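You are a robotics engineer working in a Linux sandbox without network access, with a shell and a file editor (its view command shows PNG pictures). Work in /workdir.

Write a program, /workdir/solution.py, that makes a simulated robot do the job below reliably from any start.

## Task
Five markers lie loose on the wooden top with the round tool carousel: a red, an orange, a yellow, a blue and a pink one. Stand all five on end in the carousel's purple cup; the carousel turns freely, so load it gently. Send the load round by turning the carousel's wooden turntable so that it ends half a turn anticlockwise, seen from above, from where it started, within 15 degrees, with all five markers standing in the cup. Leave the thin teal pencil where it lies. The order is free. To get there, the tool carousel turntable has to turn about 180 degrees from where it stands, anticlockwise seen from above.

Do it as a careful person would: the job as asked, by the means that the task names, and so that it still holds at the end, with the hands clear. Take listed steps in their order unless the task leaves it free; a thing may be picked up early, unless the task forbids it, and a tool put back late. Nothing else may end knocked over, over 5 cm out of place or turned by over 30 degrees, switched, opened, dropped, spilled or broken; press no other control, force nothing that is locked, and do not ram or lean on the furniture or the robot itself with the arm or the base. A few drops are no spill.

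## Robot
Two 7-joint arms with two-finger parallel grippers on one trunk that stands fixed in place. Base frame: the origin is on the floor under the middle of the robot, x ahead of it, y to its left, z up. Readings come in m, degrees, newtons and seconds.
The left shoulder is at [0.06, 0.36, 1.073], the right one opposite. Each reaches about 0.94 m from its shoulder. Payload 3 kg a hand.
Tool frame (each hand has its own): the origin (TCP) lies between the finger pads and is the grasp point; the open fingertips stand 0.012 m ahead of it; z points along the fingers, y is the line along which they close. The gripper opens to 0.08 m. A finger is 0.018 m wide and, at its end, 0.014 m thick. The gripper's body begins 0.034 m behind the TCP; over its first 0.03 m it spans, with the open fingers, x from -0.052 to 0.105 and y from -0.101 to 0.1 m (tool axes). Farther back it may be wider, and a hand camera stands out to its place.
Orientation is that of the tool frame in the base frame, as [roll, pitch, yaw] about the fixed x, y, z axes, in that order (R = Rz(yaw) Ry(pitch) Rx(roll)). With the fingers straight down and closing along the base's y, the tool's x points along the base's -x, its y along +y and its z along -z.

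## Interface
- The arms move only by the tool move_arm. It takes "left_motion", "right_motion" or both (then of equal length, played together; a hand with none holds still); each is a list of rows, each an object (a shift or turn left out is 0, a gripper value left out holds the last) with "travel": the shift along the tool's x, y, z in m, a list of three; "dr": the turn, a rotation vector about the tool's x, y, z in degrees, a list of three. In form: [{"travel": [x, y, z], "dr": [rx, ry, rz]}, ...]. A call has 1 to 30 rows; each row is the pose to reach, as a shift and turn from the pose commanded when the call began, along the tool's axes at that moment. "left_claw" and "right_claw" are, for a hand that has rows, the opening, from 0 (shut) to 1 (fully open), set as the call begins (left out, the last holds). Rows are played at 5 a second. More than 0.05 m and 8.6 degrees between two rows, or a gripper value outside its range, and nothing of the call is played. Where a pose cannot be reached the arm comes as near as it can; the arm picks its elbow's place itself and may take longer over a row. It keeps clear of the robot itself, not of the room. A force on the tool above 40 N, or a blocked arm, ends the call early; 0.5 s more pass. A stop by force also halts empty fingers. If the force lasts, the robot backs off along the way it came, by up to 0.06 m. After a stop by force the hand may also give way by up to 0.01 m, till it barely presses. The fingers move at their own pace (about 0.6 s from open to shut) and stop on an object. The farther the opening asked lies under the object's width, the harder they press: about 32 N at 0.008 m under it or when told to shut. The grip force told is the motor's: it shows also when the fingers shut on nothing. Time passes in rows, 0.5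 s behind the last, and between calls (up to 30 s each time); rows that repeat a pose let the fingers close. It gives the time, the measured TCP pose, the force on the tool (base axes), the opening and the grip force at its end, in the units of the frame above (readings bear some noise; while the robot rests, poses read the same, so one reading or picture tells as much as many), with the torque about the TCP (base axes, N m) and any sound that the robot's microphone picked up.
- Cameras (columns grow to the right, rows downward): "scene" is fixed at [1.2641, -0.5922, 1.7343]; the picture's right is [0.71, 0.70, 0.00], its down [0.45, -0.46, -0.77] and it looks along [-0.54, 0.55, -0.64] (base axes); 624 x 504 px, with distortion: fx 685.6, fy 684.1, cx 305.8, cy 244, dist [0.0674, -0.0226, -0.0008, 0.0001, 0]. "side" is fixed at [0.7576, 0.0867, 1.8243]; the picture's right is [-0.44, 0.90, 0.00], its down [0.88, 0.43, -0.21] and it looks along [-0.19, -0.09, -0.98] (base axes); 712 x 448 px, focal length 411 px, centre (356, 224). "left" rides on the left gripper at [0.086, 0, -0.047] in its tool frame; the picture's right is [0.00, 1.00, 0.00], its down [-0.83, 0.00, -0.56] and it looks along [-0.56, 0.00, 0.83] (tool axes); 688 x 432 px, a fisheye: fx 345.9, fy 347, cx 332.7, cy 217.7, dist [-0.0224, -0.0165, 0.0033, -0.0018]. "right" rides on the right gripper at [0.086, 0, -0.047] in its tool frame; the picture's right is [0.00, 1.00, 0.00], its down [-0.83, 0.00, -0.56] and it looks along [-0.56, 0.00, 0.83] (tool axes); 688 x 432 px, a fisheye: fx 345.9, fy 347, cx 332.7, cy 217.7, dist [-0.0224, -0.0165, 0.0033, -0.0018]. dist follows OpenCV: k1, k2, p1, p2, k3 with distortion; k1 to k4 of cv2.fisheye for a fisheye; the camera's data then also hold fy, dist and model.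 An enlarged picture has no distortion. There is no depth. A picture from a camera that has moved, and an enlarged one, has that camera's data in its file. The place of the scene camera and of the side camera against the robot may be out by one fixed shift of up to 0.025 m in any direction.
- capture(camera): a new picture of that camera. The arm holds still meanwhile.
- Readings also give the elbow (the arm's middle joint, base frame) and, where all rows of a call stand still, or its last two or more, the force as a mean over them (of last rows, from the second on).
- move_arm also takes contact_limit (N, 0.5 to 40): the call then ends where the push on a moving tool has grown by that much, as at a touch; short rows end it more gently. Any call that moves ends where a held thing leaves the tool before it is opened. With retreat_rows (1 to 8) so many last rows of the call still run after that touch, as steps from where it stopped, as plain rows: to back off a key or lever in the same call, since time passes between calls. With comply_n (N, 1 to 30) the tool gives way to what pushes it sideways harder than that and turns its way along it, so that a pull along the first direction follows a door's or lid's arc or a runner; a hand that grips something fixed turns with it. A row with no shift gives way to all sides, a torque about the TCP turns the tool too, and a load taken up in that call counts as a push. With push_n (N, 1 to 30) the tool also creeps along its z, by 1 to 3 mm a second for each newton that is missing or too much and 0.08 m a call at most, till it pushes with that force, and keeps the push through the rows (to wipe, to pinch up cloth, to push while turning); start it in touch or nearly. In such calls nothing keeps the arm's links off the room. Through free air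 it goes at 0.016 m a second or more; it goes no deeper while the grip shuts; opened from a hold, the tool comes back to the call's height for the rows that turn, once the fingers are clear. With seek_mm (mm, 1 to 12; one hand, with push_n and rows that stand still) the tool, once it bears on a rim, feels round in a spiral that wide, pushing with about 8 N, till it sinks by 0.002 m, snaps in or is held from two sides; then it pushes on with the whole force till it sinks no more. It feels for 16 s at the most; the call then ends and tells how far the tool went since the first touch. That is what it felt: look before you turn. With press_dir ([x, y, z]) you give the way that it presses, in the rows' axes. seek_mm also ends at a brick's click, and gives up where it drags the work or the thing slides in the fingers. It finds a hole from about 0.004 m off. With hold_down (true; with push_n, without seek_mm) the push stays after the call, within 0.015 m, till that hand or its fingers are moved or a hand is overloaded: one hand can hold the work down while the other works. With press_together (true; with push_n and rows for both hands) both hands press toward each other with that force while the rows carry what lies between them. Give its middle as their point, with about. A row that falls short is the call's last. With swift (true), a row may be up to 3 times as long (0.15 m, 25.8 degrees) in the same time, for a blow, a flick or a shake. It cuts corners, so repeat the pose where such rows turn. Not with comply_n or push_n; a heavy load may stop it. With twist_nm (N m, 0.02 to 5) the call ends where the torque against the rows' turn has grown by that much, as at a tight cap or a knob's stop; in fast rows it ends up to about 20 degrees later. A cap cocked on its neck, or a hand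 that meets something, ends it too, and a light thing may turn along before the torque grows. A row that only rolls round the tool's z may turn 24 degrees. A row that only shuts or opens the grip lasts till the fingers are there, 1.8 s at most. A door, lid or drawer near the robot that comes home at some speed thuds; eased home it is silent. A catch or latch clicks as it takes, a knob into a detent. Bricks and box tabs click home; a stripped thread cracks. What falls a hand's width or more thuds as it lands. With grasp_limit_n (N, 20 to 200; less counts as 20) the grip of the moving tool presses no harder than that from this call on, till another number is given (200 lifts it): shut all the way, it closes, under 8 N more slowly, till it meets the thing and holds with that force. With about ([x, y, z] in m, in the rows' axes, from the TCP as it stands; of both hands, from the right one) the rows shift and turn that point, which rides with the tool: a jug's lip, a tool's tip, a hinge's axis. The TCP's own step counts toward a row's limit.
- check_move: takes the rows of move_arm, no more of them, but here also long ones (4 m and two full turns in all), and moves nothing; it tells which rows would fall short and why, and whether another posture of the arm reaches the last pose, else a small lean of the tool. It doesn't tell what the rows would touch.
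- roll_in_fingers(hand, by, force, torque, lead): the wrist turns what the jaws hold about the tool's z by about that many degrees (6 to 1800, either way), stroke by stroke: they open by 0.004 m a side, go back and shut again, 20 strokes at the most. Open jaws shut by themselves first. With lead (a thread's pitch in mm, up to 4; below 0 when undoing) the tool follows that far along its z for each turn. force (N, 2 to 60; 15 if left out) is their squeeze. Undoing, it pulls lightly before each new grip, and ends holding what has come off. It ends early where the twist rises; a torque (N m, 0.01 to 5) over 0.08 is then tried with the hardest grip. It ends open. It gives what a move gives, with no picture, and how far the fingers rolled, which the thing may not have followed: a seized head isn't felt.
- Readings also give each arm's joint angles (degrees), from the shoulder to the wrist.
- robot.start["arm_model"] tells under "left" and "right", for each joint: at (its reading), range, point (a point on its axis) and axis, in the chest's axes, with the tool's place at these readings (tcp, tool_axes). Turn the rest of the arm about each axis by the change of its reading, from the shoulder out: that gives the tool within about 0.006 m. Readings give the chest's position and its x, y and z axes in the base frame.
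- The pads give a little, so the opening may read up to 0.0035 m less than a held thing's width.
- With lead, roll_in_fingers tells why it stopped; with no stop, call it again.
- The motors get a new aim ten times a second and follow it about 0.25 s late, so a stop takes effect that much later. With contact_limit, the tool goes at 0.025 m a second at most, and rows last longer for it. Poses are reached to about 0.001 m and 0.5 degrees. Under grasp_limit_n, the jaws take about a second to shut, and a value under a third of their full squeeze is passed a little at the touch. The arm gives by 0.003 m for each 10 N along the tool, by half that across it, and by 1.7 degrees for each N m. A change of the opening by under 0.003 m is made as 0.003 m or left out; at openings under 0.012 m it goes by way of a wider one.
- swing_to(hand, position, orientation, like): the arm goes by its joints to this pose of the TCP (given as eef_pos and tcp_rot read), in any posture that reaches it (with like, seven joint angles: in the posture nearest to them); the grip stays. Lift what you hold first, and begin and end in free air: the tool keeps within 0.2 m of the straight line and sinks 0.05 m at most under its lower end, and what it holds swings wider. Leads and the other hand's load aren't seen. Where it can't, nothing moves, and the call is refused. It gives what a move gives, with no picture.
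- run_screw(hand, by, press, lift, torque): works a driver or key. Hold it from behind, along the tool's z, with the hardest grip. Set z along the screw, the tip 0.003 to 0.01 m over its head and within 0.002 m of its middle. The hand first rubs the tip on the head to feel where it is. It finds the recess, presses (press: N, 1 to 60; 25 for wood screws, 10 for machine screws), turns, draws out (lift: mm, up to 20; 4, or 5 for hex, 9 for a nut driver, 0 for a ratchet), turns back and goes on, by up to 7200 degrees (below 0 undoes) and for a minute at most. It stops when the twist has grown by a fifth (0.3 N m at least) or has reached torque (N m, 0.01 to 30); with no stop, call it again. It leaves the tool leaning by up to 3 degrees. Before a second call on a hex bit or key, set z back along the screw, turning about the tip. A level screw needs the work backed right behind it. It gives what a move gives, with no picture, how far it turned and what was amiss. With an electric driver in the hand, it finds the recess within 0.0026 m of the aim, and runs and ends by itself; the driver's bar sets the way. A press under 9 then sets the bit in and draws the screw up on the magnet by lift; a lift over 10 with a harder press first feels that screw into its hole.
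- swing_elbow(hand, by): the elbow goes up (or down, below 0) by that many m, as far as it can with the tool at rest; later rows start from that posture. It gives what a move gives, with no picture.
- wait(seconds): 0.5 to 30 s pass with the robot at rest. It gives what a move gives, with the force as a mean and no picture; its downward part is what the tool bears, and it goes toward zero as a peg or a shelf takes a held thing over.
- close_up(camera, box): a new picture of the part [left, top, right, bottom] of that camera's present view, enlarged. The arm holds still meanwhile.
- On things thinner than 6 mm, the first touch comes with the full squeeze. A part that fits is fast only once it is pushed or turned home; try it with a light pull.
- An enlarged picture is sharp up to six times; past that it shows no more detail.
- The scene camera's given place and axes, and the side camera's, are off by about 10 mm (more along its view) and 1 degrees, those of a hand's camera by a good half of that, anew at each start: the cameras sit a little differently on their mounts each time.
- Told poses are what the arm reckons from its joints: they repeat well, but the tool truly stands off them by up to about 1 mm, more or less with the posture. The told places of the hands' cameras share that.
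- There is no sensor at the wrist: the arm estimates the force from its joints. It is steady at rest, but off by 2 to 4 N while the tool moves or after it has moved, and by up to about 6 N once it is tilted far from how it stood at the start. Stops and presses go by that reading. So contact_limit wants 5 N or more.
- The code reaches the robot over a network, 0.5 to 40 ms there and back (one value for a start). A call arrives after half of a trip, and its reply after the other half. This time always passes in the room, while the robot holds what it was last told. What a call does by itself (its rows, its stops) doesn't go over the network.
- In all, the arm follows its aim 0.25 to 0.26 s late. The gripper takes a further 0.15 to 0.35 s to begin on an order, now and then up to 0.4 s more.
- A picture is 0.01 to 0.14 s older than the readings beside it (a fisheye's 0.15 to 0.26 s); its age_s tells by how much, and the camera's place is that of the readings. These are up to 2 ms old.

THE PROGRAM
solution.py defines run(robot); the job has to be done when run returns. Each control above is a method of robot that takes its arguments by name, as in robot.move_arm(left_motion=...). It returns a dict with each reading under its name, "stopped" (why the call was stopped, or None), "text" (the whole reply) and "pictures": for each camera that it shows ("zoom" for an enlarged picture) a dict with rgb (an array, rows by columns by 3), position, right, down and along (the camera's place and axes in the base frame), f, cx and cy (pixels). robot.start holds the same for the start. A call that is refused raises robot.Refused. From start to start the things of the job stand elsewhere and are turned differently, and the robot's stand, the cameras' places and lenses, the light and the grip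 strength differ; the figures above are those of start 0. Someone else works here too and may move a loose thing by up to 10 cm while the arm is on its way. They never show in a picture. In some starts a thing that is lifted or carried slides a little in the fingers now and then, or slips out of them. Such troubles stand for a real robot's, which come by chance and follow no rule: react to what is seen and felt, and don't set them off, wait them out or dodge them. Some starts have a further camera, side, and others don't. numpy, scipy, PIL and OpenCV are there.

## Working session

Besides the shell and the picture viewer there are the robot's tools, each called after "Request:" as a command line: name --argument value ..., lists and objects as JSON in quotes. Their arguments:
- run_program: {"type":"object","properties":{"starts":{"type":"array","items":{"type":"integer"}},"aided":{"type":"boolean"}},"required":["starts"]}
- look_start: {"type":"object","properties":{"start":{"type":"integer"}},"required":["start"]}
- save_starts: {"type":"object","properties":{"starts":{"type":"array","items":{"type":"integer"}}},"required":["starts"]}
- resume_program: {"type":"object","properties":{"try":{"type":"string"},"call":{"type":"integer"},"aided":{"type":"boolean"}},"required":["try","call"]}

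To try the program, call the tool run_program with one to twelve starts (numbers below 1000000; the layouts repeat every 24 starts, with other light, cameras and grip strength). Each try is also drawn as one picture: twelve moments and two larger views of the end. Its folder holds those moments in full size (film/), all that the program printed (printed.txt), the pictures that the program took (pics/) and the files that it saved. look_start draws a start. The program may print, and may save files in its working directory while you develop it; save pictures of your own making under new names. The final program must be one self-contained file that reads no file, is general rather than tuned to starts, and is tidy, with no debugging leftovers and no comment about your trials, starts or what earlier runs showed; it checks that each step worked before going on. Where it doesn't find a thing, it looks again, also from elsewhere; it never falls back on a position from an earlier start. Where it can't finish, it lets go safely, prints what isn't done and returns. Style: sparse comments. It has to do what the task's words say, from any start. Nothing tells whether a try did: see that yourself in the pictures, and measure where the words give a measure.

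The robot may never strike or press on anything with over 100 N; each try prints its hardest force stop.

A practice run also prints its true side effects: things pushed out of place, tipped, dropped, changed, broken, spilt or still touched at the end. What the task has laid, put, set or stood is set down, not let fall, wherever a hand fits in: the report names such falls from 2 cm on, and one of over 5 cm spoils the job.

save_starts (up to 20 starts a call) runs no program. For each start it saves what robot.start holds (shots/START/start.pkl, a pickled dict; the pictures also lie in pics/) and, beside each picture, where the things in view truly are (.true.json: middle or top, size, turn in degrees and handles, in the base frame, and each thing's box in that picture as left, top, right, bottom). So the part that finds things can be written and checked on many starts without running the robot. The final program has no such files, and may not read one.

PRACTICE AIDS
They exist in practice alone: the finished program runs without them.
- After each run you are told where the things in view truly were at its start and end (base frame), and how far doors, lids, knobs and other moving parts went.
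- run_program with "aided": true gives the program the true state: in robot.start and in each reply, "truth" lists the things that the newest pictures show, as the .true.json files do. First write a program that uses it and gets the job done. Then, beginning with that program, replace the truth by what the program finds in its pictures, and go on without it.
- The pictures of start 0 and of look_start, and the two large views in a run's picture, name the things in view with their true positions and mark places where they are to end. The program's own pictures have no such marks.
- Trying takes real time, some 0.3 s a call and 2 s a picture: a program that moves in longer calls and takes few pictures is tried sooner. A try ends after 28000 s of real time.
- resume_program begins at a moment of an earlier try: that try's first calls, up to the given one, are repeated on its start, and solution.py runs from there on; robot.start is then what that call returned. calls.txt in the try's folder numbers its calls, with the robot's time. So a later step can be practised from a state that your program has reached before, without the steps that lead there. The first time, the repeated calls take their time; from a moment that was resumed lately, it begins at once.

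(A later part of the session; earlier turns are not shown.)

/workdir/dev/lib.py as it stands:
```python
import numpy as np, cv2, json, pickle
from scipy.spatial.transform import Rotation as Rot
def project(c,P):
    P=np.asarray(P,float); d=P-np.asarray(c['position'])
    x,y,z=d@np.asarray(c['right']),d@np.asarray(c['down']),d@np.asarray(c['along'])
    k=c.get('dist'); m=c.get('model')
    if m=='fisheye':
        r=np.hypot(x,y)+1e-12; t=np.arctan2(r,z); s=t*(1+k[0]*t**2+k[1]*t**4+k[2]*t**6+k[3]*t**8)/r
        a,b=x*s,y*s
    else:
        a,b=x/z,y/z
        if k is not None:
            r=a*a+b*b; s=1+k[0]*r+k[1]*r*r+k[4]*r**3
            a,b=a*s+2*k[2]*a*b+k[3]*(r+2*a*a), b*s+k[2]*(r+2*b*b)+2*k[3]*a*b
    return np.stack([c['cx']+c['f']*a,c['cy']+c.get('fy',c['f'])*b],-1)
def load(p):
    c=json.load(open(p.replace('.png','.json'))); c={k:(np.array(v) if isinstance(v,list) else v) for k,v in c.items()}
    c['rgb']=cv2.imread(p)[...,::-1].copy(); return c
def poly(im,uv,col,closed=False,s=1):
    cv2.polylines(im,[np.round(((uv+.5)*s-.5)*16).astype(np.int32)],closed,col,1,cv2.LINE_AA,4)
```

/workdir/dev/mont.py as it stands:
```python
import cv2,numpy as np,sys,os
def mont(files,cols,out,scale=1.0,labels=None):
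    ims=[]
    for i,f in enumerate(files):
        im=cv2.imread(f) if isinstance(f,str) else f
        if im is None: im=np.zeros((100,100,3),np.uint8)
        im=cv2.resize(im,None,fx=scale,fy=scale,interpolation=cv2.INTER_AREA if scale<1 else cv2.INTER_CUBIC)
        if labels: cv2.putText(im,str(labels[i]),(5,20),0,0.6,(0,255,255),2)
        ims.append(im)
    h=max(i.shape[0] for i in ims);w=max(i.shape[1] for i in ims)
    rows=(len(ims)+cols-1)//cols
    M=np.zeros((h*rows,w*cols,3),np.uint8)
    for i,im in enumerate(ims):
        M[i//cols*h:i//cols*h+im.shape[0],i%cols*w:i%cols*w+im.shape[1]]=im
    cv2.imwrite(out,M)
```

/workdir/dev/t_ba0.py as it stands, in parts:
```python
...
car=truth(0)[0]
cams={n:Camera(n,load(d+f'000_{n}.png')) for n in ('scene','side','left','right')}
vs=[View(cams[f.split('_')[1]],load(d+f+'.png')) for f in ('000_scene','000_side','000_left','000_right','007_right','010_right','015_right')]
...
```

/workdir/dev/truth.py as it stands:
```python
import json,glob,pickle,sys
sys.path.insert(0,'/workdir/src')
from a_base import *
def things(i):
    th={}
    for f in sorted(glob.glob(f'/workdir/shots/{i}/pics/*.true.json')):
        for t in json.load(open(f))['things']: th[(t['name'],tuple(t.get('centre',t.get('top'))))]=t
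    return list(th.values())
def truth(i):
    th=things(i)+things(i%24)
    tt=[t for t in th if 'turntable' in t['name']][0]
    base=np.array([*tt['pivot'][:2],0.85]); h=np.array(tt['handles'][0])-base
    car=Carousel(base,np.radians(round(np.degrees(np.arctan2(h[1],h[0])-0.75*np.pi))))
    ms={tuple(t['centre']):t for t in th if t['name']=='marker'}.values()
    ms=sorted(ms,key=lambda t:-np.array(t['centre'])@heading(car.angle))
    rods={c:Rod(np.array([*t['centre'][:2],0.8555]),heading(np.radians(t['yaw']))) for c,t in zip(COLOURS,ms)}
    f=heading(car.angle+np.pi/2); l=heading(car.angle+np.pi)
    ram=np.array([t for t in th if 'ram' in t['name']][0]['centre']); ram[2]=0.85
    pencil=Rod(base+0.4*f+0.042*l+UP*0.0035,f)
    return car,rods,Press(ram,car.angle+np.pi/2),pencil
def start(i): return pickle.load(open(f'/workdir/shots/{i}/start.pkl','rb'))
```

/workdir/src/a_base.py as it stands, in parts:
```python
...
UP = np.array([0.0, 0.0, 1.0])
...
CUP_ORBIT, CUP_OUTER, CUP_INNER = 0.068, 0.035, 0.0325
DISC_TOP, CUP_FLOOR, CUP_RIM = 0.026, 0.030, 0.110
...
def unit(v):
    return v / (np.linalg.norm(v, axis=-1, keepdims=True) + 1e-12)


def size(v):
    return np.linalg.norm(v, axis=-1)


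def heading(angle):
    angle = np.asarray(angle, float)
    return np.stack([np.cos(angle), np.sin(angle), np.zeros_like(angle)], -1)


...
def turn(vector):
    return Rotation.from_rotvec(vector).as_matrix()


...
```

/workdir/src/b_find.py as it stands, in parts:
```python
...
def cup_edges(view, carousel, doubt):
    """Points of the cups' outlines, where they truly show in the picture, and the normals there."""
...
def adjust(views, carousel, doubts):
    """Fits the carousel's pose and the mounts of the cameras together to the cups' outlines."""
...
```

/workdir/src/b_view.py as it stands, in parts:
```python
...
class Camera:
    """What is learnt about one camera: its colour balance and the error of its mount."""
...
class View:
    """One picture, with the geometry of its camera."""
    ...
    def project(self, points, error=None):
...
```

Request:
run_program --starts '[2,11,33]'

```text
start 2: the program ran to its end; ended at 49 s after 42 calls; force stops 0; side effects: none; picture: runs/007_start2/film.png
truly, at the start (base frame, m): marker middle [0.837, -0.132, 0.856], turned 167.0 degrees; empty carousel cup top [0.602, -0.06, 0.88], turned 0.0 degrees; marker middle [0.803, -0.033, 0.856], turned 167.0 degrees; marker middle [0.812, 0.01, 0.856], turned 180.0 degrees; marker middle [0.81, 0.106, 0.856], turned -102.0 degrees; marker middle [0.921, 0.163, 0.856], turned -22.0 degrees; tool carousel turntable middle [0.603, 0.009, 0.892], turned to 0.0 degrees (shut 0.0, open 360.0); eyelet press lever middle [0.759, 0.314, 1.143], turned to -0.0 degrees (shut 0.0, open 80.0); eyelet press ram middle [0.72, 0.35, 0.968], slid to -0.0 (shut -0.001, open 0.036); leather tag middle [0.61, 0.475, 0.851], turned -91.0 degrees; leather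 tag middle [0.675, 0.475, 0.851], turned -92.0 degrees; leather tag middle [0.74, 0.476, 0.851], turned -92.0 degrees
truly, at the end (base frame, m): marker middle [0.837, -0.132, 0.856], turned 167.0 degrees; empty carousel cup top [0.602, -0.06, 0.88], turned 0.0 degrees; marker middle [0.803, -0.033, 0.856], turned 167.0 degrees; marker middle [0.812, 0.01, 0.856], turned 180.0 degrees; marker middle [0.81, 0.106, 0.856], turned -102.0 degrees; marker middle [0.921, 0.163, 0.856], turned -22.0 degrees; tool carousel turntable middle [0.603, 0.009, 0.892], turned to 0.0 degrees (shut 0.0, open 360.0); eyelet press lever middle [0.759, 0.314, 1.143], turned to -0.0 degrees (shut 0.0, open 80.0); eyelet press ram middle [0.72, 0.35, 0.968], slid to -0.0 (shut -0.001, open 0.036)
truly, parts that move: tool carousel turntable turns from 0 (shut) to 360 (open) degrees: 0 at the start, 0 to 0 on the way, 0 at the end; eyelet press lever turns from 0 (shut) to 80 (open) degrees: -0 at the start, -0 to -0 on the way, -0 at the end; eyelet press ram slides from -1 (shut) to 36 (open) mm: -0 at the start, -0 to -0 on the way, -0 at the end; reds drawer slides from 0 (shut) to 256 (open) mm: 0 at the start, 0 to 0 on the way, 0 at the end; yellows drawer slides from 0 (shut) to 256 (open) mm: 0 at the start, 0 to 0 on the way, 0 at the end; tracing drawer slides from 0 (shut) to 256 (open) mm: 0 at the start, 0 to 0 on the way, 0 at the end
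float64(-0.06830702569931392))
599 0.5067863464355469
   r t=12.9 stop=None err=[-0.   0.2  0.1] F=[-0.9, -2.0, -1.8] w=0.0801
look [0.02 0.   0.27] [  35.    4.    4.  117.  -30.   39. -121.] [0.02 2.02 2.02] 1
   r t=16.7 stop=None err=[-0.3 -0.  -0.3] F=[-1.9, 0.2, -1.0] w=0.0801
look [-0.18  0.11  0.17] [ 66.  48.  -1.  69. -56. 111.  -6.] [0.86 2.69 2.92] 1
   r t=17.8 stop=None err=[-0.3 -0.  -0.3] F=[-2.0, 0.5, -0.5] w=0.0801
look [-0.18  0.11  0.17] [ 66.  48.  -1.  69. -56. 111.  -6.] [1.13 3.02 3.53] 1
   r t=19.9 stop=None err=[-0.3 -0.2 -0.2] F=[-1.8, 1.0, -0.5] w=0.0801
   r t=21.5 stop=None err=[0.4 0.  0.1] F=[-2.2, 0.1, -0.4] w=0.0801
   r t=23.1 stop=None err=[-0.2  0.1  0.4] F=[0.1, 0.1, -0.1] w=0.0801
   r t=24.6 stop=None err=[-0.3 -0.7  0.3] F=[-0.5, -0.4, 0.0] w=0.0801
   r t=26.0 stop=None err=[-0.2  0.3  0.5] F=[0.2, -0.2, 0.5] w=0.0801
look [ 0.18 -0.11  0.17] [  20.   44.    3.   52.   12.   94. -128.] [2.26 3.4  4.53] 5
   r t=29.6 stop=None err=[-0.   0.2  0. ] F=[1.0, -0.7, 0.1] w=0.0801
566 0.610203742980957
   l t=33.3 stop=None err=[ 0.6 -0.4  0.2] F=[-0.9, 1.7, 0.2] w=0.0801
   posture [-12.   0.  12.  -0.  -1.  -0.   0.]
look [0.02 0.   0.27] [  33.    2.    4.  119.  -30.   38. -123.] [0.02 2.02 2.02] 1
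   l t=37.1 stop=None err=[-0.  -0.2 -0.1] F=[-1.2, -0.4, 2.6] w=0.0801
look [-0.18 -0.11  0.17] [ 65.  44.  -0.  76. -56. 110.  -4.] [0.86 2.69 2.92] 1
   l t=38.2 stop=None err=[-0.1 -0.2 -0.2] F=[-0.8, -0.3, 2.6] w=0.0801
look [-0.18 -0.11  0.17] [ 65.  44.  -0.  76. -56. 110.  -4.] [1.13 3.02 3.53] 1
   l t=40.4 stop=None err=[-0.4  0.7 -0.1] F=[-0.9, -1.7, 0.6] w=0.0801
   l t=42.5 stop=None err=[-0.4  0.4 -0.3] F=[-1.1, -1.9, -0.9] w=0.0801
   l t=43.9 stop=None err=[0.  0.7 0. ] F=[-0.7, -1.6, -0.6] w=0.0801
look [0.18 0.11 0.17] [  18.   42.    3.   56.   11.   93. -129.] [2.26 3.4  4.53] 3
   l t=45.8 stop=None err=[ 0.3  0.2 -0.3] F=[-0.1, 0.3, -1.1] w=0.0801
   l t=47.9 stop=None err=[0.1 0.4 0.1] F=[-0.3, -0.7, -0.8] w=0.0801
   posture [10. -0. -9.  0. -1. -0.  0.]
   l t=49.1 stop=None err=[-0.5  0.  -0. ] F=[-0.3, -0.6, 0.4] w=0.0801
Carousel(base=array([0.60253354, 0.00747165, 0.85084088]), angle=np.float64(4.710284701496831))
scene [14.  18.6 -8.8] [0.52 0.14 0.74]
right [ -0.8   1.1 -15.2] [-0.34 -0.27 -0.29]
left [ 1.4 -2.9 -1.8] [-0.28  0.25  0.16]
side [-2.  21.3 -4.4] [ 0.26 -0.26 -0.38]
[0.1 0.1 0.1 1.6 6.8 7.5 2.7 7.9 7.3 4.7 0.4 0.4 0.3 1.4 1.2 1.2 0.4 0.4
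 0.3 1.3 1.3 1.3 5.8 6.9 2.7 7.5 6.2 4.2]

start 11: the program ran to its end; ended at 41 s after 36 calls; force stops 0; side effects: none; picture: runs/007_start11/film.png
truly, at the start (base frame, m): marker middle [0.602, 0.101, 0.856], turned 170.0 degrees; empty carousel cup top [0.901, 0.01, 0.88], turned -180.0 degrees; marker middle [0.647, 0.001, 0.856], turned 15.0 degrees; marker middle [0.68, -0.064, 0.856], turned -173.0 degrees; marker middle [0.575, -0.147, 0.856], turned 171.0 degrees; marker middle [0.719, -0.209, 0.856], turned 40.0 degrees; tool carousel turntable middle [0.9, -0.059, 0.892], turned to 0.0 degrees (shut 0.0, open 360.0); eyelet press lever middle [0.742, -0.364, 1.143], turned to -0.0 degrees (shut 0.0, open 80.0); teaspoon middle [0.47, -0.31, 0.857], turned 0.0 degrees; eyelet press ram middle [0.78, -0.4, 0.968], slid to -0.0 (shut -0.001, open 0.036); colored pencil middle [0.501, -0.1, 0.853], turned 0.0 degrees; stir stick middle [0.47, -0.4, 0.852], turned 0.0 degrees; paint cup middle [0.44, -0.51, 0.89], turned 0.0 degrees; leather tag middle [0.76, -0.526, 0.851], turned 88.0 degrees; mixing cup middle [0.44, -0.61, 0.89], turned 0.0 degrees
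truly, at the end (base frame, m): marker middle [0.602, 0.101, 0.856], turned 170.0 degrees; empty carousel cup top [0.901, 0.01, 0.88], turned -180.0 degrees; marker middle [0.647, 0.001, 0.856], turned 15.0 degrees; marker middle [0.68, -0.064, 0.856], turned -173.0 degrees; marker middle [0.575, -0.147, 0.856], turned 171.0 degrees; marker middle [0.719, -0.209, 0.856], turned 40.0 degrees; tool carousel turntable middle [0.9, -0.059, 0.892], turned to 0.0 degrees (shut 0.0, open 360.0); eyelet press lever middle [0.742, -0.364, 1.143], turned to -0.0 degrees (shut 0.0, open 80.0)
truly, parts that move: tool carousel turntable turns from 0 (shut) to 360 (open) degrees: 0 at the start, 0 to 0 on the way, 0 at the end; eyelet press lever turns from 0 (shut) to 80 (open) degrees: -0 at the start, -0 to -0 on the way, -0 at the end; eyelet press ram slides from -1 (shut) to 36 (open) mm: -0 at the start, -0 to -0 on the way, -0 at the end; reds drawer slides from 0 (shut) to 256 (open) mm: 0 at the start, 0 to 0 on the way, 0 at the end; tracing drawer slides from 0 (shut) to 256 (open) mm: 0 at the start, 0 to 0 on the way, 0 at the end; prints drawer slides from 0 (shut) to 256 (open) mm: 0 at the start, 0 to 0 on the way, 0 at the end
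 l t=3.2 stop=None err=[-0.6  0.3 -0.3] F=[0.7, 0.1, -1.9] w=0.08
[ -7. -22.  -3. 104.  20. 107. -41.] [[ 0.44596592 -0.35536214  1.32674709]]
   r t=5.2 stop=None err=[ 0.  -0.1  0.5] F=[0.9, 1.3, 0.2] w=0.08
[-15. -15.  -4. 102.  32. 116. -21.] [[0.45339811 0.3741412  1.31565191]]
   l t=7.0 stop=None err=[-0.2  0.5 -0.1] F=[1.6, -0.5, -3.7] w=0.08
Carousel(base=array([ 0.90238463, -0.06218227,  0.85058745]), angle=np.float64(1.5730766215968555)) 0.5948991716952178
press 0.675127315522398
Press(base=array([ 0.74675639, -0.45760693,  0.85058745]), angle=np.float64(2.438385905356286))
166 0.12639522552490234
   r t=11.9 stop=None err=[-0.1  0.6  0.1] F=[-0.7, -1.3, 2.5] w=0.08
   r t=14.0 stop=None err=[ 0.2 -0.2 -0.7] F=[1.1, -0.9, 4.5] w=0.08
look [-0.07  0.04  0.26] [  28.   34.   -4.   82.  -53.   30. -118.] [0.02 1.97 1.97] 2
   r t=17.8 stop=None err=[-0.   0.1 -0.2] F=[-0.1, -3.5, 5.0] w=0.08
look [-0.21  0.    0.17] [ 40.  40.  -4.  77. -64.  65.  -6.] [0.46 2.44 2.62] 1
   r t=20.9 stop=None err=[-0.   0.1  0.2] F=[0.1, -2.0, 2.4] w=0.08
look [-0.18  0.11  0.17] [ 38.  36. -16.  78.   1.  41.  79.] [0.61 3.86 3.96] 1
   r t=22.1 stop=None err=[0.1 0.3 0.2] F=[0.4, -1.6, 2.5] w=0.08
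look [-0.18  0.11  0.17] [ 38.  36. -16.  78.   1.  41.  79.] [0.65 4.69 4.84] 1
   r t=24.5 stop=None err=[ 0.2  0.1 -0.3] F=[0.3, -1.7, 2.0] w=0.08
   r t=26.8 stop=None err=[0.4 0.1 0.3] F=[2.1, -1.1, -0.7] w=0.08
138 0.08092641830444336
   l t=30.3 stop=None err=[ 0.2 -0.  -0.2] F=[1.7, 0.3, -0.3] w=0.08
look [-0.04  0.07  0.26] [  25.   40.    0.   75.  -18.   21. -135.] [0.02 2.02 2.02] 1
   l t=34.1 stop=None err=[-0.2  0.2  0.1] F=[-0.4, 0.2, 2.3] w=0.08
look [-0.21  0.    0.17] [ 50.  53.  -8.  63. -75.  68. -23.] [0.44 2.7  2.82] 1
   l t=37.1 stop=None err=[ 0.3  0.7 -0.1] F=[1.1, -0.8, -1.2] w=0.08
look [-0.21  0.    0.17] [28. 40.  1. 70.  6. 44. 48.] [0.62 3.95 4.  ] 1
   l t=38.3 stop=None err=[ 0.2  0.3 -0. ] F=[1.1, -0.8, -1.2] w=0.08
look [-0.21  0.    0.17] [28. 40.  1. 70.  6. 44. 48.] [0.69 4.68 4.78] 1
   l t=41.2 stop=None err=[-0.4 -0.1 -0.3] F=[1.6, 0.2, -1.1] w=0.08
Carousel(base=array([ 0.90083901, -0.05817209,  0.85082209]), angle=np.float64(1.5731960446223479))
scene [ 3.2 -3.3  2.4] [1.35 0.2  0.4 ]
right [-1.1 -0.7  4. ] [-0.42 -0.2  -0.34]
left [-0.5  4.1 12.8] [-0.1   0.05  0.25]
side [-15.   -3.3  -5.1] [-0.62 -0.2   0.27]
[0.3 0.1 0.3 1.8 4.4 4.2 2.2 6.  5.8 4.5 0.4 0.4 0.5 1.  1.4 1.4 0.4 0.4
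 0.5 1.2 1.4 1.6 6.9 6.8 3.1 7.1 7.7 4.6]

start 33: the program ran to its end; ended at 50 s after 45 calls; force stops 0; side effects: none; picture: runs/007_start33/film.png
truly, at the start (base frame, m): marker middle [0.629, -0.145, 0.856], turned -178.0 degrees; empty carousel cup top [0.386, -0.11, 0.88], turned 0.0 degrees; marker middle [0.596, -0.11, 0.856], turned 180.0 degrees; marker middle [0.576, -0.059, 0.856], turned -13.0 degrees; marker middle [0.596, 0.03, 0.856], turned 180.0 degrees; marker middle [0.68, 0.109, 0.856], turned 136.0 degrees; tool carousel turntable middle [0.387, -0.041, 0.892], turned to 0.0 degrees (shut 0.0, open 360.0); eyelet press lever middle [0.759, 0.264, 1.143], turned to -0.0 degrees (shut 0.0, open 80.0); eyelet press ram middle [0.72, 0.3, 0.968], slid to -0.0 (shut -0.001, open 0.036); reds drawer middle [0.505, -0.09, 0.738], slid to 0.0 (shut 0.0, open 0.256); leather tag middle [0.61, 0.425, 0.851], turned -91.0 degrees; colored pencil middle [0.786, 0.0, 0.853], turned 180.0 degrees; leather tag middle [0.675, 0.425, 0.851], turned -92.0 degrees; leather tag middle [0.74, 0.426, 0.851], turned -92.0 degrees
truly, at the end (base frame, m): marker middle [0.629, -0.145, 0.856], turned -178.0 degrees; empty carousel cup top [0.386, -0.11, 0.88], turned 0.0 degrees; marker middle [0.596, -0.11, 0.856], turned 180.0 degrees; marker middle [0.576, -0.059, 0.856], turned -13.0 degrees; marker middle [0.596, 0.03, 0.856], turned 180.0 degrees; marker middle [0.68, 0.109, 0.856], turned 136.0 degrees; tool carousel turntable middle [0.387, -0.041, 0.892], turned to 0.0 degrees (shut 0.0, open 360.0); eyelet press lever middle [0.759, 0.264, 1.143], turned to -0.0 degrees (shut 0.0, open 80.0); eyelet press ram middle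 [0.72, 0.3, 0.968], slid to -0.0 (shut -0.001, open 0.036)
truly, parts that move: tool carousel turntable turns from 0 (shut) to 360 (open) degrees: 0 at the start, 0 to 0 on the way, 0 at the end; eyelet press lever turns from 0 (shut) to 80 (open) degrees: -0 at the start, -0 to -0 on the way, -0 at the end; eyelet press ram slides from -1 (shut) to 36 (open) mm: -0 at the start, -0 to -0 on the way, -0 at the end; reds drawer slides from 0 (shut) to 256 (open) mm: 0 at the start, 0 to 0 on the way, 0 at the end; yellows drawer slides from 0 (shut) to 256 (open) mm: 0 at the start, 0 to 0 on the way, 0 at the end
.99] 1
   r t=15.2 stop=None err=[-0.2 -0.3 -0.6] F=[1.1, -2.7, 1.7] w=0.0799
   r t=18.2 stop=None err=[ 0.  -0.1 -0. ] F=[-1.0, -2.9, 2.7] w=0.0799
   r t=20.0 stop=None err=[ 0.3  0.3 -0.7] F=[0.4, -5.4, 0.3] w=0.0799
look [0.21 0.   0.17] [ 19.  38.  -7.  85.  50. 117.  84.] [1.41 2.83 3.02] 3
   r t=21.0 stop=None err=[ 0.2  0.5 -0.3] F=[0.2, -5.3, 0.6] w=0.0799
look [0.21 0.   0.17] [ 19.  38.  -7.  85.  50. 117.  84.] [1.76 3.26 3.88] 1
   r t=22.6 stop=None err=[-0.  -0.3  0.4] F=[-0.4, -4.1, 0.5] w=0.0799
   r t=24.4 stop=None err=[-0.2  0.2  0.2] F=[-1.7, -4.5, 3.1] w=0.0799
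   r t=25.6 stop=None err=[ 0.6  0.4 -0.1] F=[-1.8, -2.3, 1.4] w=0.0799
look [-0.18  0.11  0.17] [ 71.  23.   6.  99. -31. 111.  38.] [2.41 4.6  4.88] 3
   r t=27.7 stop=None err=[ 0.  -0.6  0.1] F=[-0.5, -2.3, 0.8] w=0.0799
   r t=29.7 stop=None err=[-0.3 -0.4 -0. ] F=[1.6, -0.7, 0.4] w=0.0799
780 0.8466939926147461
   l t=33.7 stop=None err=[-0.  -0.4 -0.1] F=[-1.4, -0.7, 1.3] w=0.0799
look [ 0.13 -0.08  0.22] [  50.   13.    5.   97.  -14.   81. -127.] [0.02 2.02 2.02] 1
   l t=35.5 stop=None err=[-0.7  0.   0.4] F=[-0.5, 1.2, -0.2] w=0.0799
   l t=37.8 stop=None err=[-0.5  0.   0.1] F=[-1.5, -0.4, 1.8] w=0.0799
   refused it found no way there; nothing moved [ 82.  14.  10. 122. -56. 100.  10.] [68.8, 9.9, 13.9, 113.0, -47.1, 100.1, -29.3]
   l t=39.0 stop=None err=[-0.3 -0.5  0.4] F=[-1.1, 0.8, 2.4] w=0.0799
look [-0.15  0.    0.22] [ 75.   6.   9. 121. -49.  92.  -9.] [0.86 2.64 2.89] 1
   l t=41.3 stop=None err=[-0.3 -0.2 -0.1] F=[-2.1, 0.3, 1.2] w=0.0799
   l t=43.1 stop=None err=[-0.1 -0.4  0.3] F=[-2.9, -3.5, 2.8] w=0.0799
look [0.15 0.   0.22] [ 23.  41.   2.  71.  43. 118.  63.] [1.5  3.96 3.99] 2
   l t=44.2 stop=None err=[-0.2 -0.2 -0.2] F=[-2.4, -3.1, 3.6] w=0.0799
look [0.15 0.   0.22] [ 23.  41.   2.  71.  43. 118.  63.] [1.72 4.75 4.81] 1
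   l t=46.1 stop=None err=[-0.6  0.4 -0.4] F=[-2.2, -2.5, 1.3] w=0.0799
   l t=48.5 stop=None err=[-0.1 -1.1 -0.2] F=[-2.7, -1.5, 2.4] w=0.0799
   l t=49.8 stop=None err=[-0.4 -0.3 -0.2] F=[-1.5, -3.2, 1.6] w=0.0799
Carousel(base=array([ 0.38571801, -0.04174616,  0.85204353]), angle=np.float64(4.712724709902609))
scene [ 8.9  2.4 19.2] [-0.26  0.   -0.03]
right [-5.5  0.1 -1.5] [ 0.31 -0.23 -0.26]
left [ 4.5 -0.6 -5.7] [-0.64  0.52  0.09]
side [  2.    0.1 -16.3] [ 0.47  0.14 -0.32]
[ 0.1  0.1  0.2  1.6 10.1 11.1  5.1  9.   8.2  5.9  0.5  0.4  0.3  1.4
  1.6  1.5  0.4  0.4  0.3  1.2  1.6  1.6  7.8  8.3  3.4  8.9  8.4  5.2]
```

```bash
cd /workdir && export OMP_NUM_THREADS=1 OPENBLAS_NUM_THREADS=1 && ls runs/007_start2/pics | tr '\n' ' ' ; cat runs/007_start2/pics/0[12]*zoom.json | head -c 900; cd dev; cat > runv.py <<'EOF'
from truth import *
from b_find import *
from lib import load,poly
from mont import mont
import os,time
np.set_printoptions(suppress=True,precision=1,linewidth=160)
def views_of(run):
    d=f'/workdir/runs/{run}/pics/'
    fs=sorted(glob.glob(d+'*.png'))
    cams={n:Camera(n,load(d+f'000_{n}.png')) for n in ('scene','side','left','right') if os.path.exists(d+f'000_{n}.png')}
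    vs=[]
    for f in fs:
        if not os.path.exists(f.replace('.png','.json')): continue
        n=os.path.basename(f)[:-4].split('_')[1]; p=load(f)
        if n=='zoom':
            n=[k for k in ('scene','side') if k in cams and size(p['position']-load(d+f'000_{k}.png')['position'])<1e-3]
            n=n[0] if n else p.get('camera') or [v for v in vs if v.camera.on_hand and size(v.picture['position']-p['position'])<0.002][-1].camera.name
            zoom=True
        else: zoom=False
        v=View(cams[n],p); v.zoom=zoom; v.file=os.path.basename(f); vs.append(v)
    return cams,vs
EOF
python3 -c "
from runv import *
cams,vs=views_of('007_start2')
z=[v for v in vs if v.zoom]
print([ (v.picture['f'],v.picture['rgb'].shape) for v in z])
mont([v.picture['rgb'][...,::-1] for v in (z[0],z[1],z[3],z[4],z[5],z[7])],3,'m0.png',0.9)
"
```

```text
000_left.json 000_left.png 000_right.json 000_right.png 000_scene.json 000_scene.png 000_side.json 000_side.png 006_scene.json 006_scene.png 007_right.json 007_right.png 008_left.json 008_left.png 009_side.json 009_side.png 012_right.json 012_right.png 013_zoom.json 013_zoom.png 015_right.json 015_right.png 016_zoom.json 016_zoom.png 018_right.json 018_right.png 020_zoom.json 020_zoom.png 027_right.json 027_right.png 028_zoom.json 028_zoom.png 032_left.json 032_left.png 033_zoom.json 033_zoom.png 035_left.json 035_left.png 036_zoom.json 036_zoom.png 038_left.json 038_left.png 040_zoom.json 040_zoom.png 045_left.json 045_left.png 046_zoom.json 046_zoom.png {"position": [0.626, 0.0101, 1.1877], "right": [-0.0, -1.0, -0.0012], "down": [-0.9976, -0.0, 0.0691], "along": [-0.0691, 0.0013, -0.9976], "f": 623.9, "cx": 332.7, "cy": 361.1, "age_s": 0.21}{"position": [0.4229, 0.1166, 1.0845], "right": [-0.7109, -0.1675, -0.6831], "down": [0.1682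, 0.9027, -0.3963], "along": [0.6829, -0.3966, -0.6135], "f": 624.7, "cx": 335.3, "cy": 358.6, "age_s": 0.212}{"position": [0.423, 0.1165, 1.0846], "right": [-0.7111, -0.1675, -0.6828], "down": [0.1679, 0.9027, -0.3962], "along": [0.6827, -0.3964, -0.6138], "f": 624.7, "cx": 335.3, "cy": 358.6, "age_s": 0.209}{"position": [0.7915, -0.0963, 1.0854], "right": [-0.4992, -0.8665, -0.0018], "down": [-0.5356, 0.3069, 0.7868], "along": [-0.6811, 0.3936, -0.6173], "f": 623.9, "cx": 335.2, "cy": 361.1, "age_s": 0.189}[(623.9, (688, 688, 3)), (624.7, (688, 688, 3)), (624.7, (688, 688, 3)), (623.9, (688, 688, 3)), (624.2, (688, 688, 3)), (624.7, (688, 688, 3)), (624.7, (688, 688, 3)), (625.0, (688, 688, 3))]
```

View /workdir/dev/m0.png

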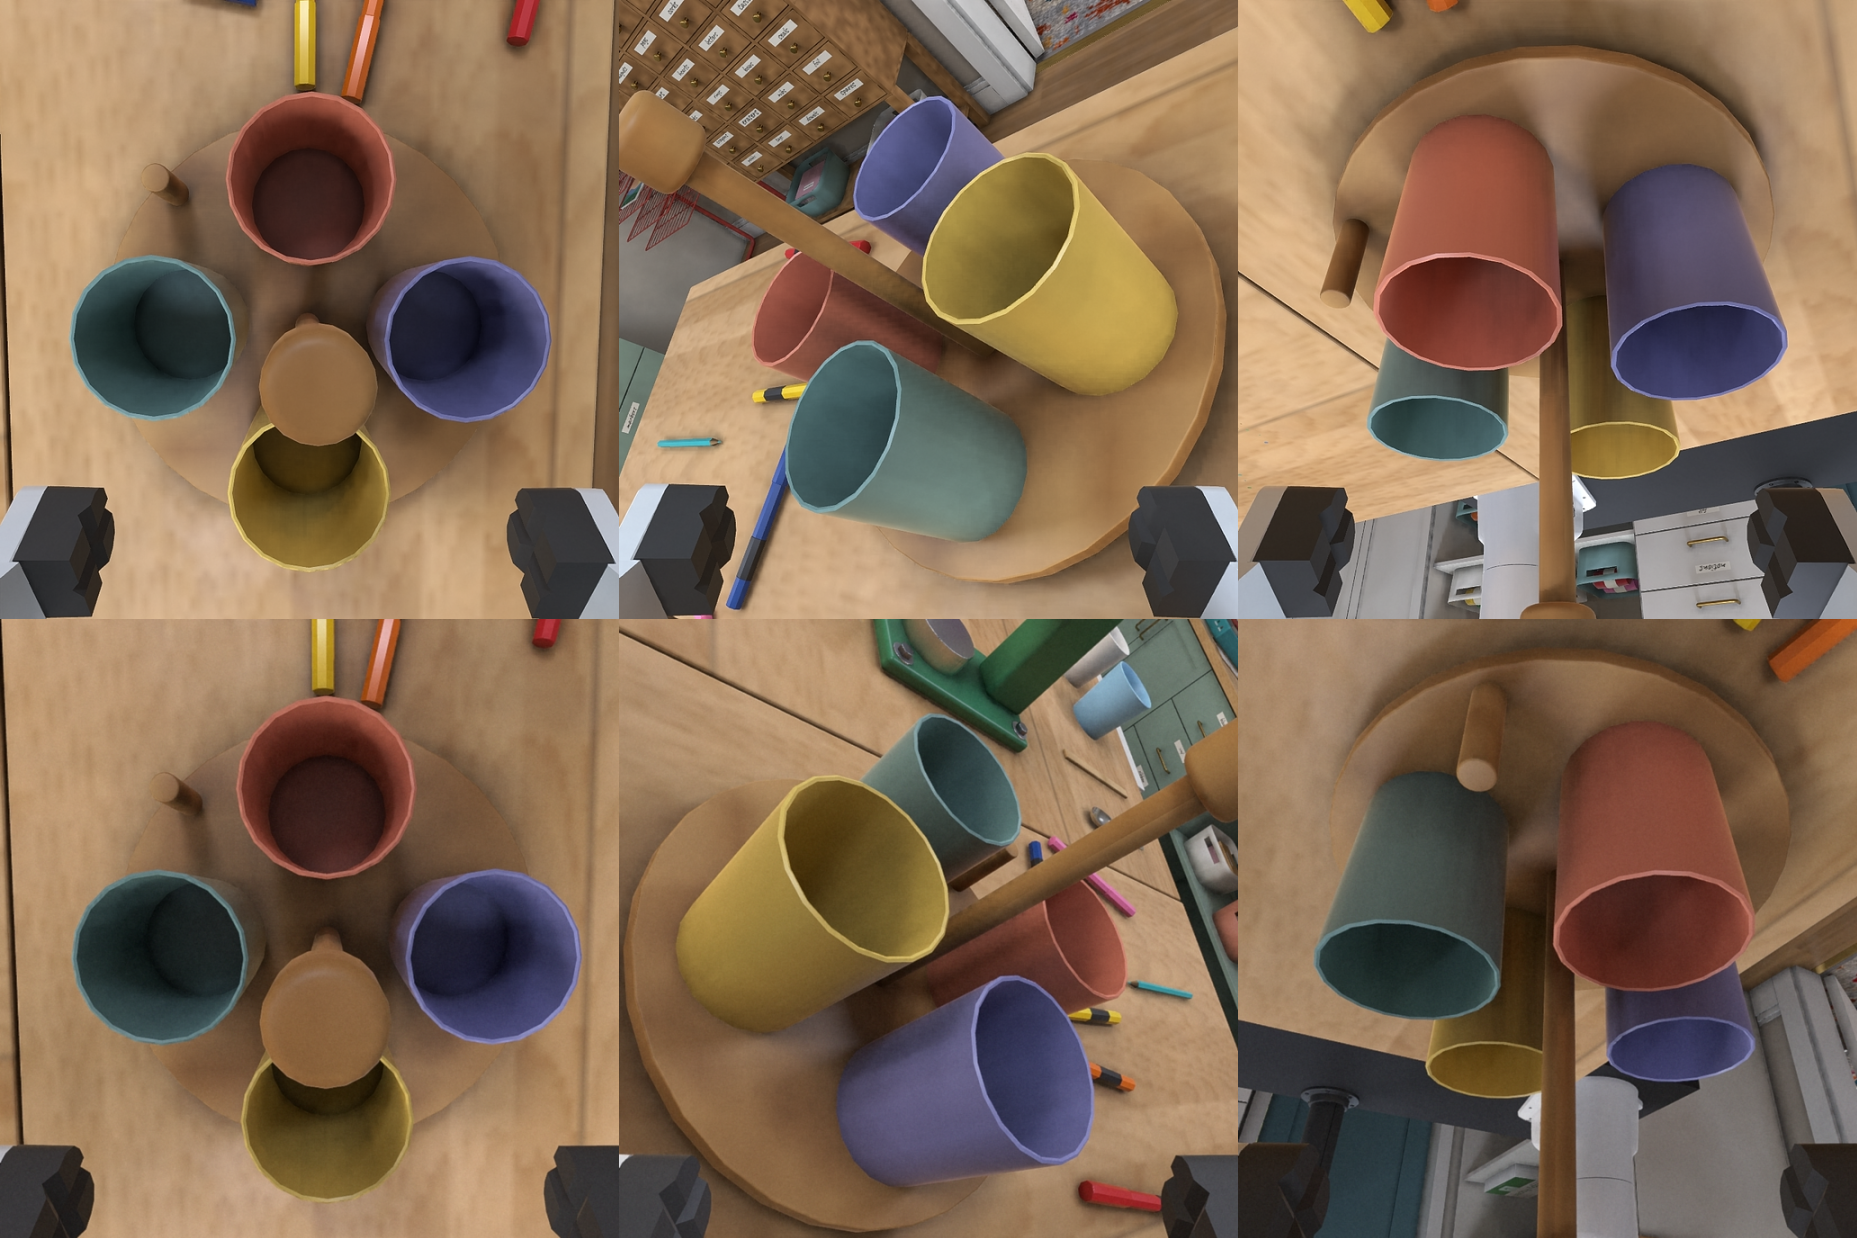

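```bash
cd /workdir/dev && export OMP_NUM_THREADS=1 OPENBLAS_NUM_THREADS=1 && cat > t_dims.py <<'EOF'
from runv import *
from scipy.optimize import least_squares
for run,i in (('007_start2',2),('007_start11',11),('007_start33',33)):
  for usezoom in (True,False):
    cams,vs=views_of(run); car=truth(i)[0]
    vs=[v for v in vs if v.camera.on_hand and v.zoom==usezoom and size(v.eye-car.base)<0.45]
    c=adjust(vs,car,[0.025,0.01,0.003,0.002])
    print(run,usezoom,(c.base-car.base)*1000,[np.array(v.dev)[1:] for v in vs][:4])
    E=[cup_edges(v,c,0.002) for v in vs]
    L=[(P-c.base)@turn(UP*c.angle) for P,_,_ in E]
    def res(x):
        out=[]
        for v,l,(_,px,n) in zip(vs,L,E):
            cs=CUP_ORBIT*heading(np.arange(4)*np.pi/2); k=np.argmin(size(l[:,None,:2]-cs[:,:2]),1); cc=cs[k]
            rad=unit((l-cc)*[1,1,0]); h=((l[:,2]-DISC_TOP)/(CUP_RIM-DISC_TOP))[:,None]
            P=cc*(1+x[16]/68)+rad*(CUP_OUTER+1e-3*(x[17]*h+x[18]*(1-h)))+UP*(l[:,2:]+1e-3*(x[19]*h+x[20]*(1-h)))
            P=np.r_[c.base[:2]+1e-3*x[:2],0.85]+P@turn(UP*(c.angle+1e-3*x[3])).T
            e=v.camera.error+1e-3*(x[4:10] if v.camera.name=='left' else x[10:16])
            out.append(((v.project(P,e)-px)*n).sum(1))
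        return np.concatenate(out+[x*0.01])
    r=least_squares(res,np.zeros(21),loss='cauchy',f_scale=0.7)
    np.set_printoptions(precision=2)
    print('   orbit,rtop,rbot,ztop,zbot',r.x[16:],'cams',r.x[4:7],r.x[10:13],'med',np.median(np.abs(r.fun)))
    print('   ',cams['left'].error[:3]*1000+r.x[4:7],cams['right'].error[:3]*1000+r.x[10:13],(c.base-car.base)[:2]*1000+r.x[:2])
EOF
python3 t_dims.py
```

```text
007_start2 True [ 0.4 -0.5  0.8] [array([ 1.5, -0.9]), array([1. , 0.3]), array([1.1, 0.3]), array([1.2, 0.2])]
   orbit,rtop,rbot,ztop,zbot [144.84  76.83  71.59  91.3  -89.06] cams [   2.13   -5.98 -578.17] [  -4.25   -0.48 -607.26] med 0.5852226826083123
    [   2.55   -8.82 -578.04] [  -4.68    0.78 -620.99] [-11.86  -2.77]
007_start2 False [ 0.57 -0.5   0.87] [array([0.71, 0.47]), array([0.97, 0.41]), array([ 0.8 , -0.09]), array([ 0.8 , -0.08])]
   orbit,rtop,rbot,ztop,zbot [-0.84 -0.23 -1.16  0.14 -0.48] cams [-0.58  0.41  3.69] [-0.79 -0.12  2.75] med 0.7347905318785177
    [-0.12 -0.7   1.86] [ -1.42   0.87 -12.46] [ 0.72 -0.66]
007_start11 True [ 0.16 -0.22  0.43] [array([ 1.58, -0.42]), array([1.18, 0.37]), array([0.96, 0.22]), array([0.85, 0.22])]
   orbit,rtop,rbot,ztop,zbot [11.96  6.5   5.01  6.62 -8.54] cams [ -0.75   1.12 -43.36] [  0.19   0.23 -45.22] med 0.8603986267131123
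    [ -1.96   4.08 -29.87] [ -2.76   0.32 -39.82] [0.13 0.41]
007_start11 False [-0.45 -0.1   1.11] [array([0.99, 0.05]), array([ 0.72, -0.08]), array([ 0.71, -0.02]), array([0.75, 0.09])]
   orbit,rtop,rbot,ztop,zbot [ 38.75  20.06  19.04  24.36 -25.27] cams [  -3.21    8.52 -146.11] [  -3.27    0.55 -151.59] med 0.6708842267576585
    [  -2.96   13.07 -133.68] [  -5.94    0.28 -147.98] [-1.18  2.18]
007_start33 True [-0.05  0.38  1.89] [array([ 0.94, -0.04]), array([ 0.9 , -0.11]), array([ 0.81, -0.28]), array([1.7 , 0.88])]
   orbit,rtop,rbot,ztop,zbot [ 9.33  5.61  3.56  6.55 -6.08] cams [ -0.44  -0.23 -36.92] [ -0.47   0.08 -36.08] med 0.5386081308790004
    [  5.73  -0.07 -42.59] [ -5.77  -0.94 -37.42] [-0.09 -0.31]
007_start33 False [-0.28  0.22  2.01] [array([1.13, 1.1 ]), array([0.73, 0.68]), array([ 0.77, -0.08]), array([ 0.75, -0.3 ])]
   orbit,rtop,rbot,ztop,zbot [-0.13  0.67 -1.16  1.1  -0.1 ] cams [ 0.13 -0.2   1.48] [-0.17  0.62  1.16] med 0.5193673323667186
    [ 5.1   0.12 -4.31] [-5.02  0.   -0.2 ] [-0.06  0.43]
```

```bash
cd /workdir/dev && export OMP_NUM_THREADS=1 OPENBLAS_NUM_THREADS=1 && sed -i 's/cc\*(1+x\[16\]\/68)/cc/' t_dims.py && python3 t_dims.py
```

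```text
007_start2 True [ 0.4 -0.5  0.8] [array([ 1.5, -0.9]), array([1. , 0.3]), array([1.1, 0.3]), array([1.2, 0.2])]
   orbit,rtop,rbot,ztop,zbot [-0.    0.78 -1.14  0.05 -0.62] cams [-0.16  0.18 -0.28] [ 0.07 -0.64 -0.04] med 0.7887144518915515
    [ 0.27 -2.67 -0.15] [ -0.37   0.62 -13.77] [ 0.1  -0.42]
007_start2 False [ 0.57 -0.5   0.87] [array([0.71, 0.47]), array([0.97, 0.41]), array([ 0.8 , -0.09]), array([ 0.8 , -0.08])]
   orbit,rtop,rbot,ztop,zbot [-0.    0.13 -0.81  0.56 -0.67] cams [-0.81  0.45  0.78] [ 0.27 -0.61  0.04] med 0.7480904095613007
    [-0.35 -0.66 -1.06] [ -0.36   0.38 -15.18] [ 0.58 -0.56]
007_start11 True [ 0.16 -0.22  0.43] [array([ 1.58, -0.42]), array([1.18, 0.37]), array([0.96, 0.22]), array([0.85, 0.22])]
   orbit,rtop,rbot,ztop,zbot [-0.    0.27 -0.92 -0.41 -0.56] cams [-0.39  0.46  1.68] [ 0.32 -0.04  1.39] med 0.8782840530799545
    [-1.6   3.42 15.17] [-2.63  0.06  6.78] [ 0.33 -0.31]
007_start11 False [-0.45 -0.1   1.11] [array([0.99, 0.05]), array([ 0.72, -0.08]), array([ 0.71, -0.02]), array([0.75, 0.09])]
   orbit,rtop,rbot,ztop,zbot [-0.    0.06 -0.53  1.    0.06] cams [-1.6   3.53  0.55] [-1.25 -0.21  0.32] med 0.6667040511796426
    [-1.35  8.08 12.98] [-3.92 -0.49  3.93] [-0.38 -0.13]
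007_start33 True [-0.05  0.38  1.89] [array([ 0.94, -0.04]), array([ 0.9 , -0.11]), array([ 0.81, -0.28]), array([1.7 , 0.88])]
   orbit,rtop,rbot,ztop,zbot [ 0.    0.71 -1.08  0.74 -0.22] cams [-1.03 -0.3   0.84] [0.29 0.27 1.1 ] med 0.5365622722518812
    [ 5.14 -0.14 -4.84] [-5.01 -0.75 -0.25] [-0.1  0.4]
007_start33 False [-0.28  0.22  2.01] [array([1.13, 1.1 ]), array([0.73, 0.68]), array([ 0.77, -0.08]), array([ 0.75, -0.3 ])]
   orbit,rtop,rbot,ztop,zbot [-0.    0.73 -1.16  1.13 -0.18] cams [-0.17 -0.28  1.14] [-0.08  0.58  0.81] med 0.5096955713719535
    [ 4.81  0.04 -4.65] [-4.93 -0.05 -0.55] [-0.07  0.43]
```

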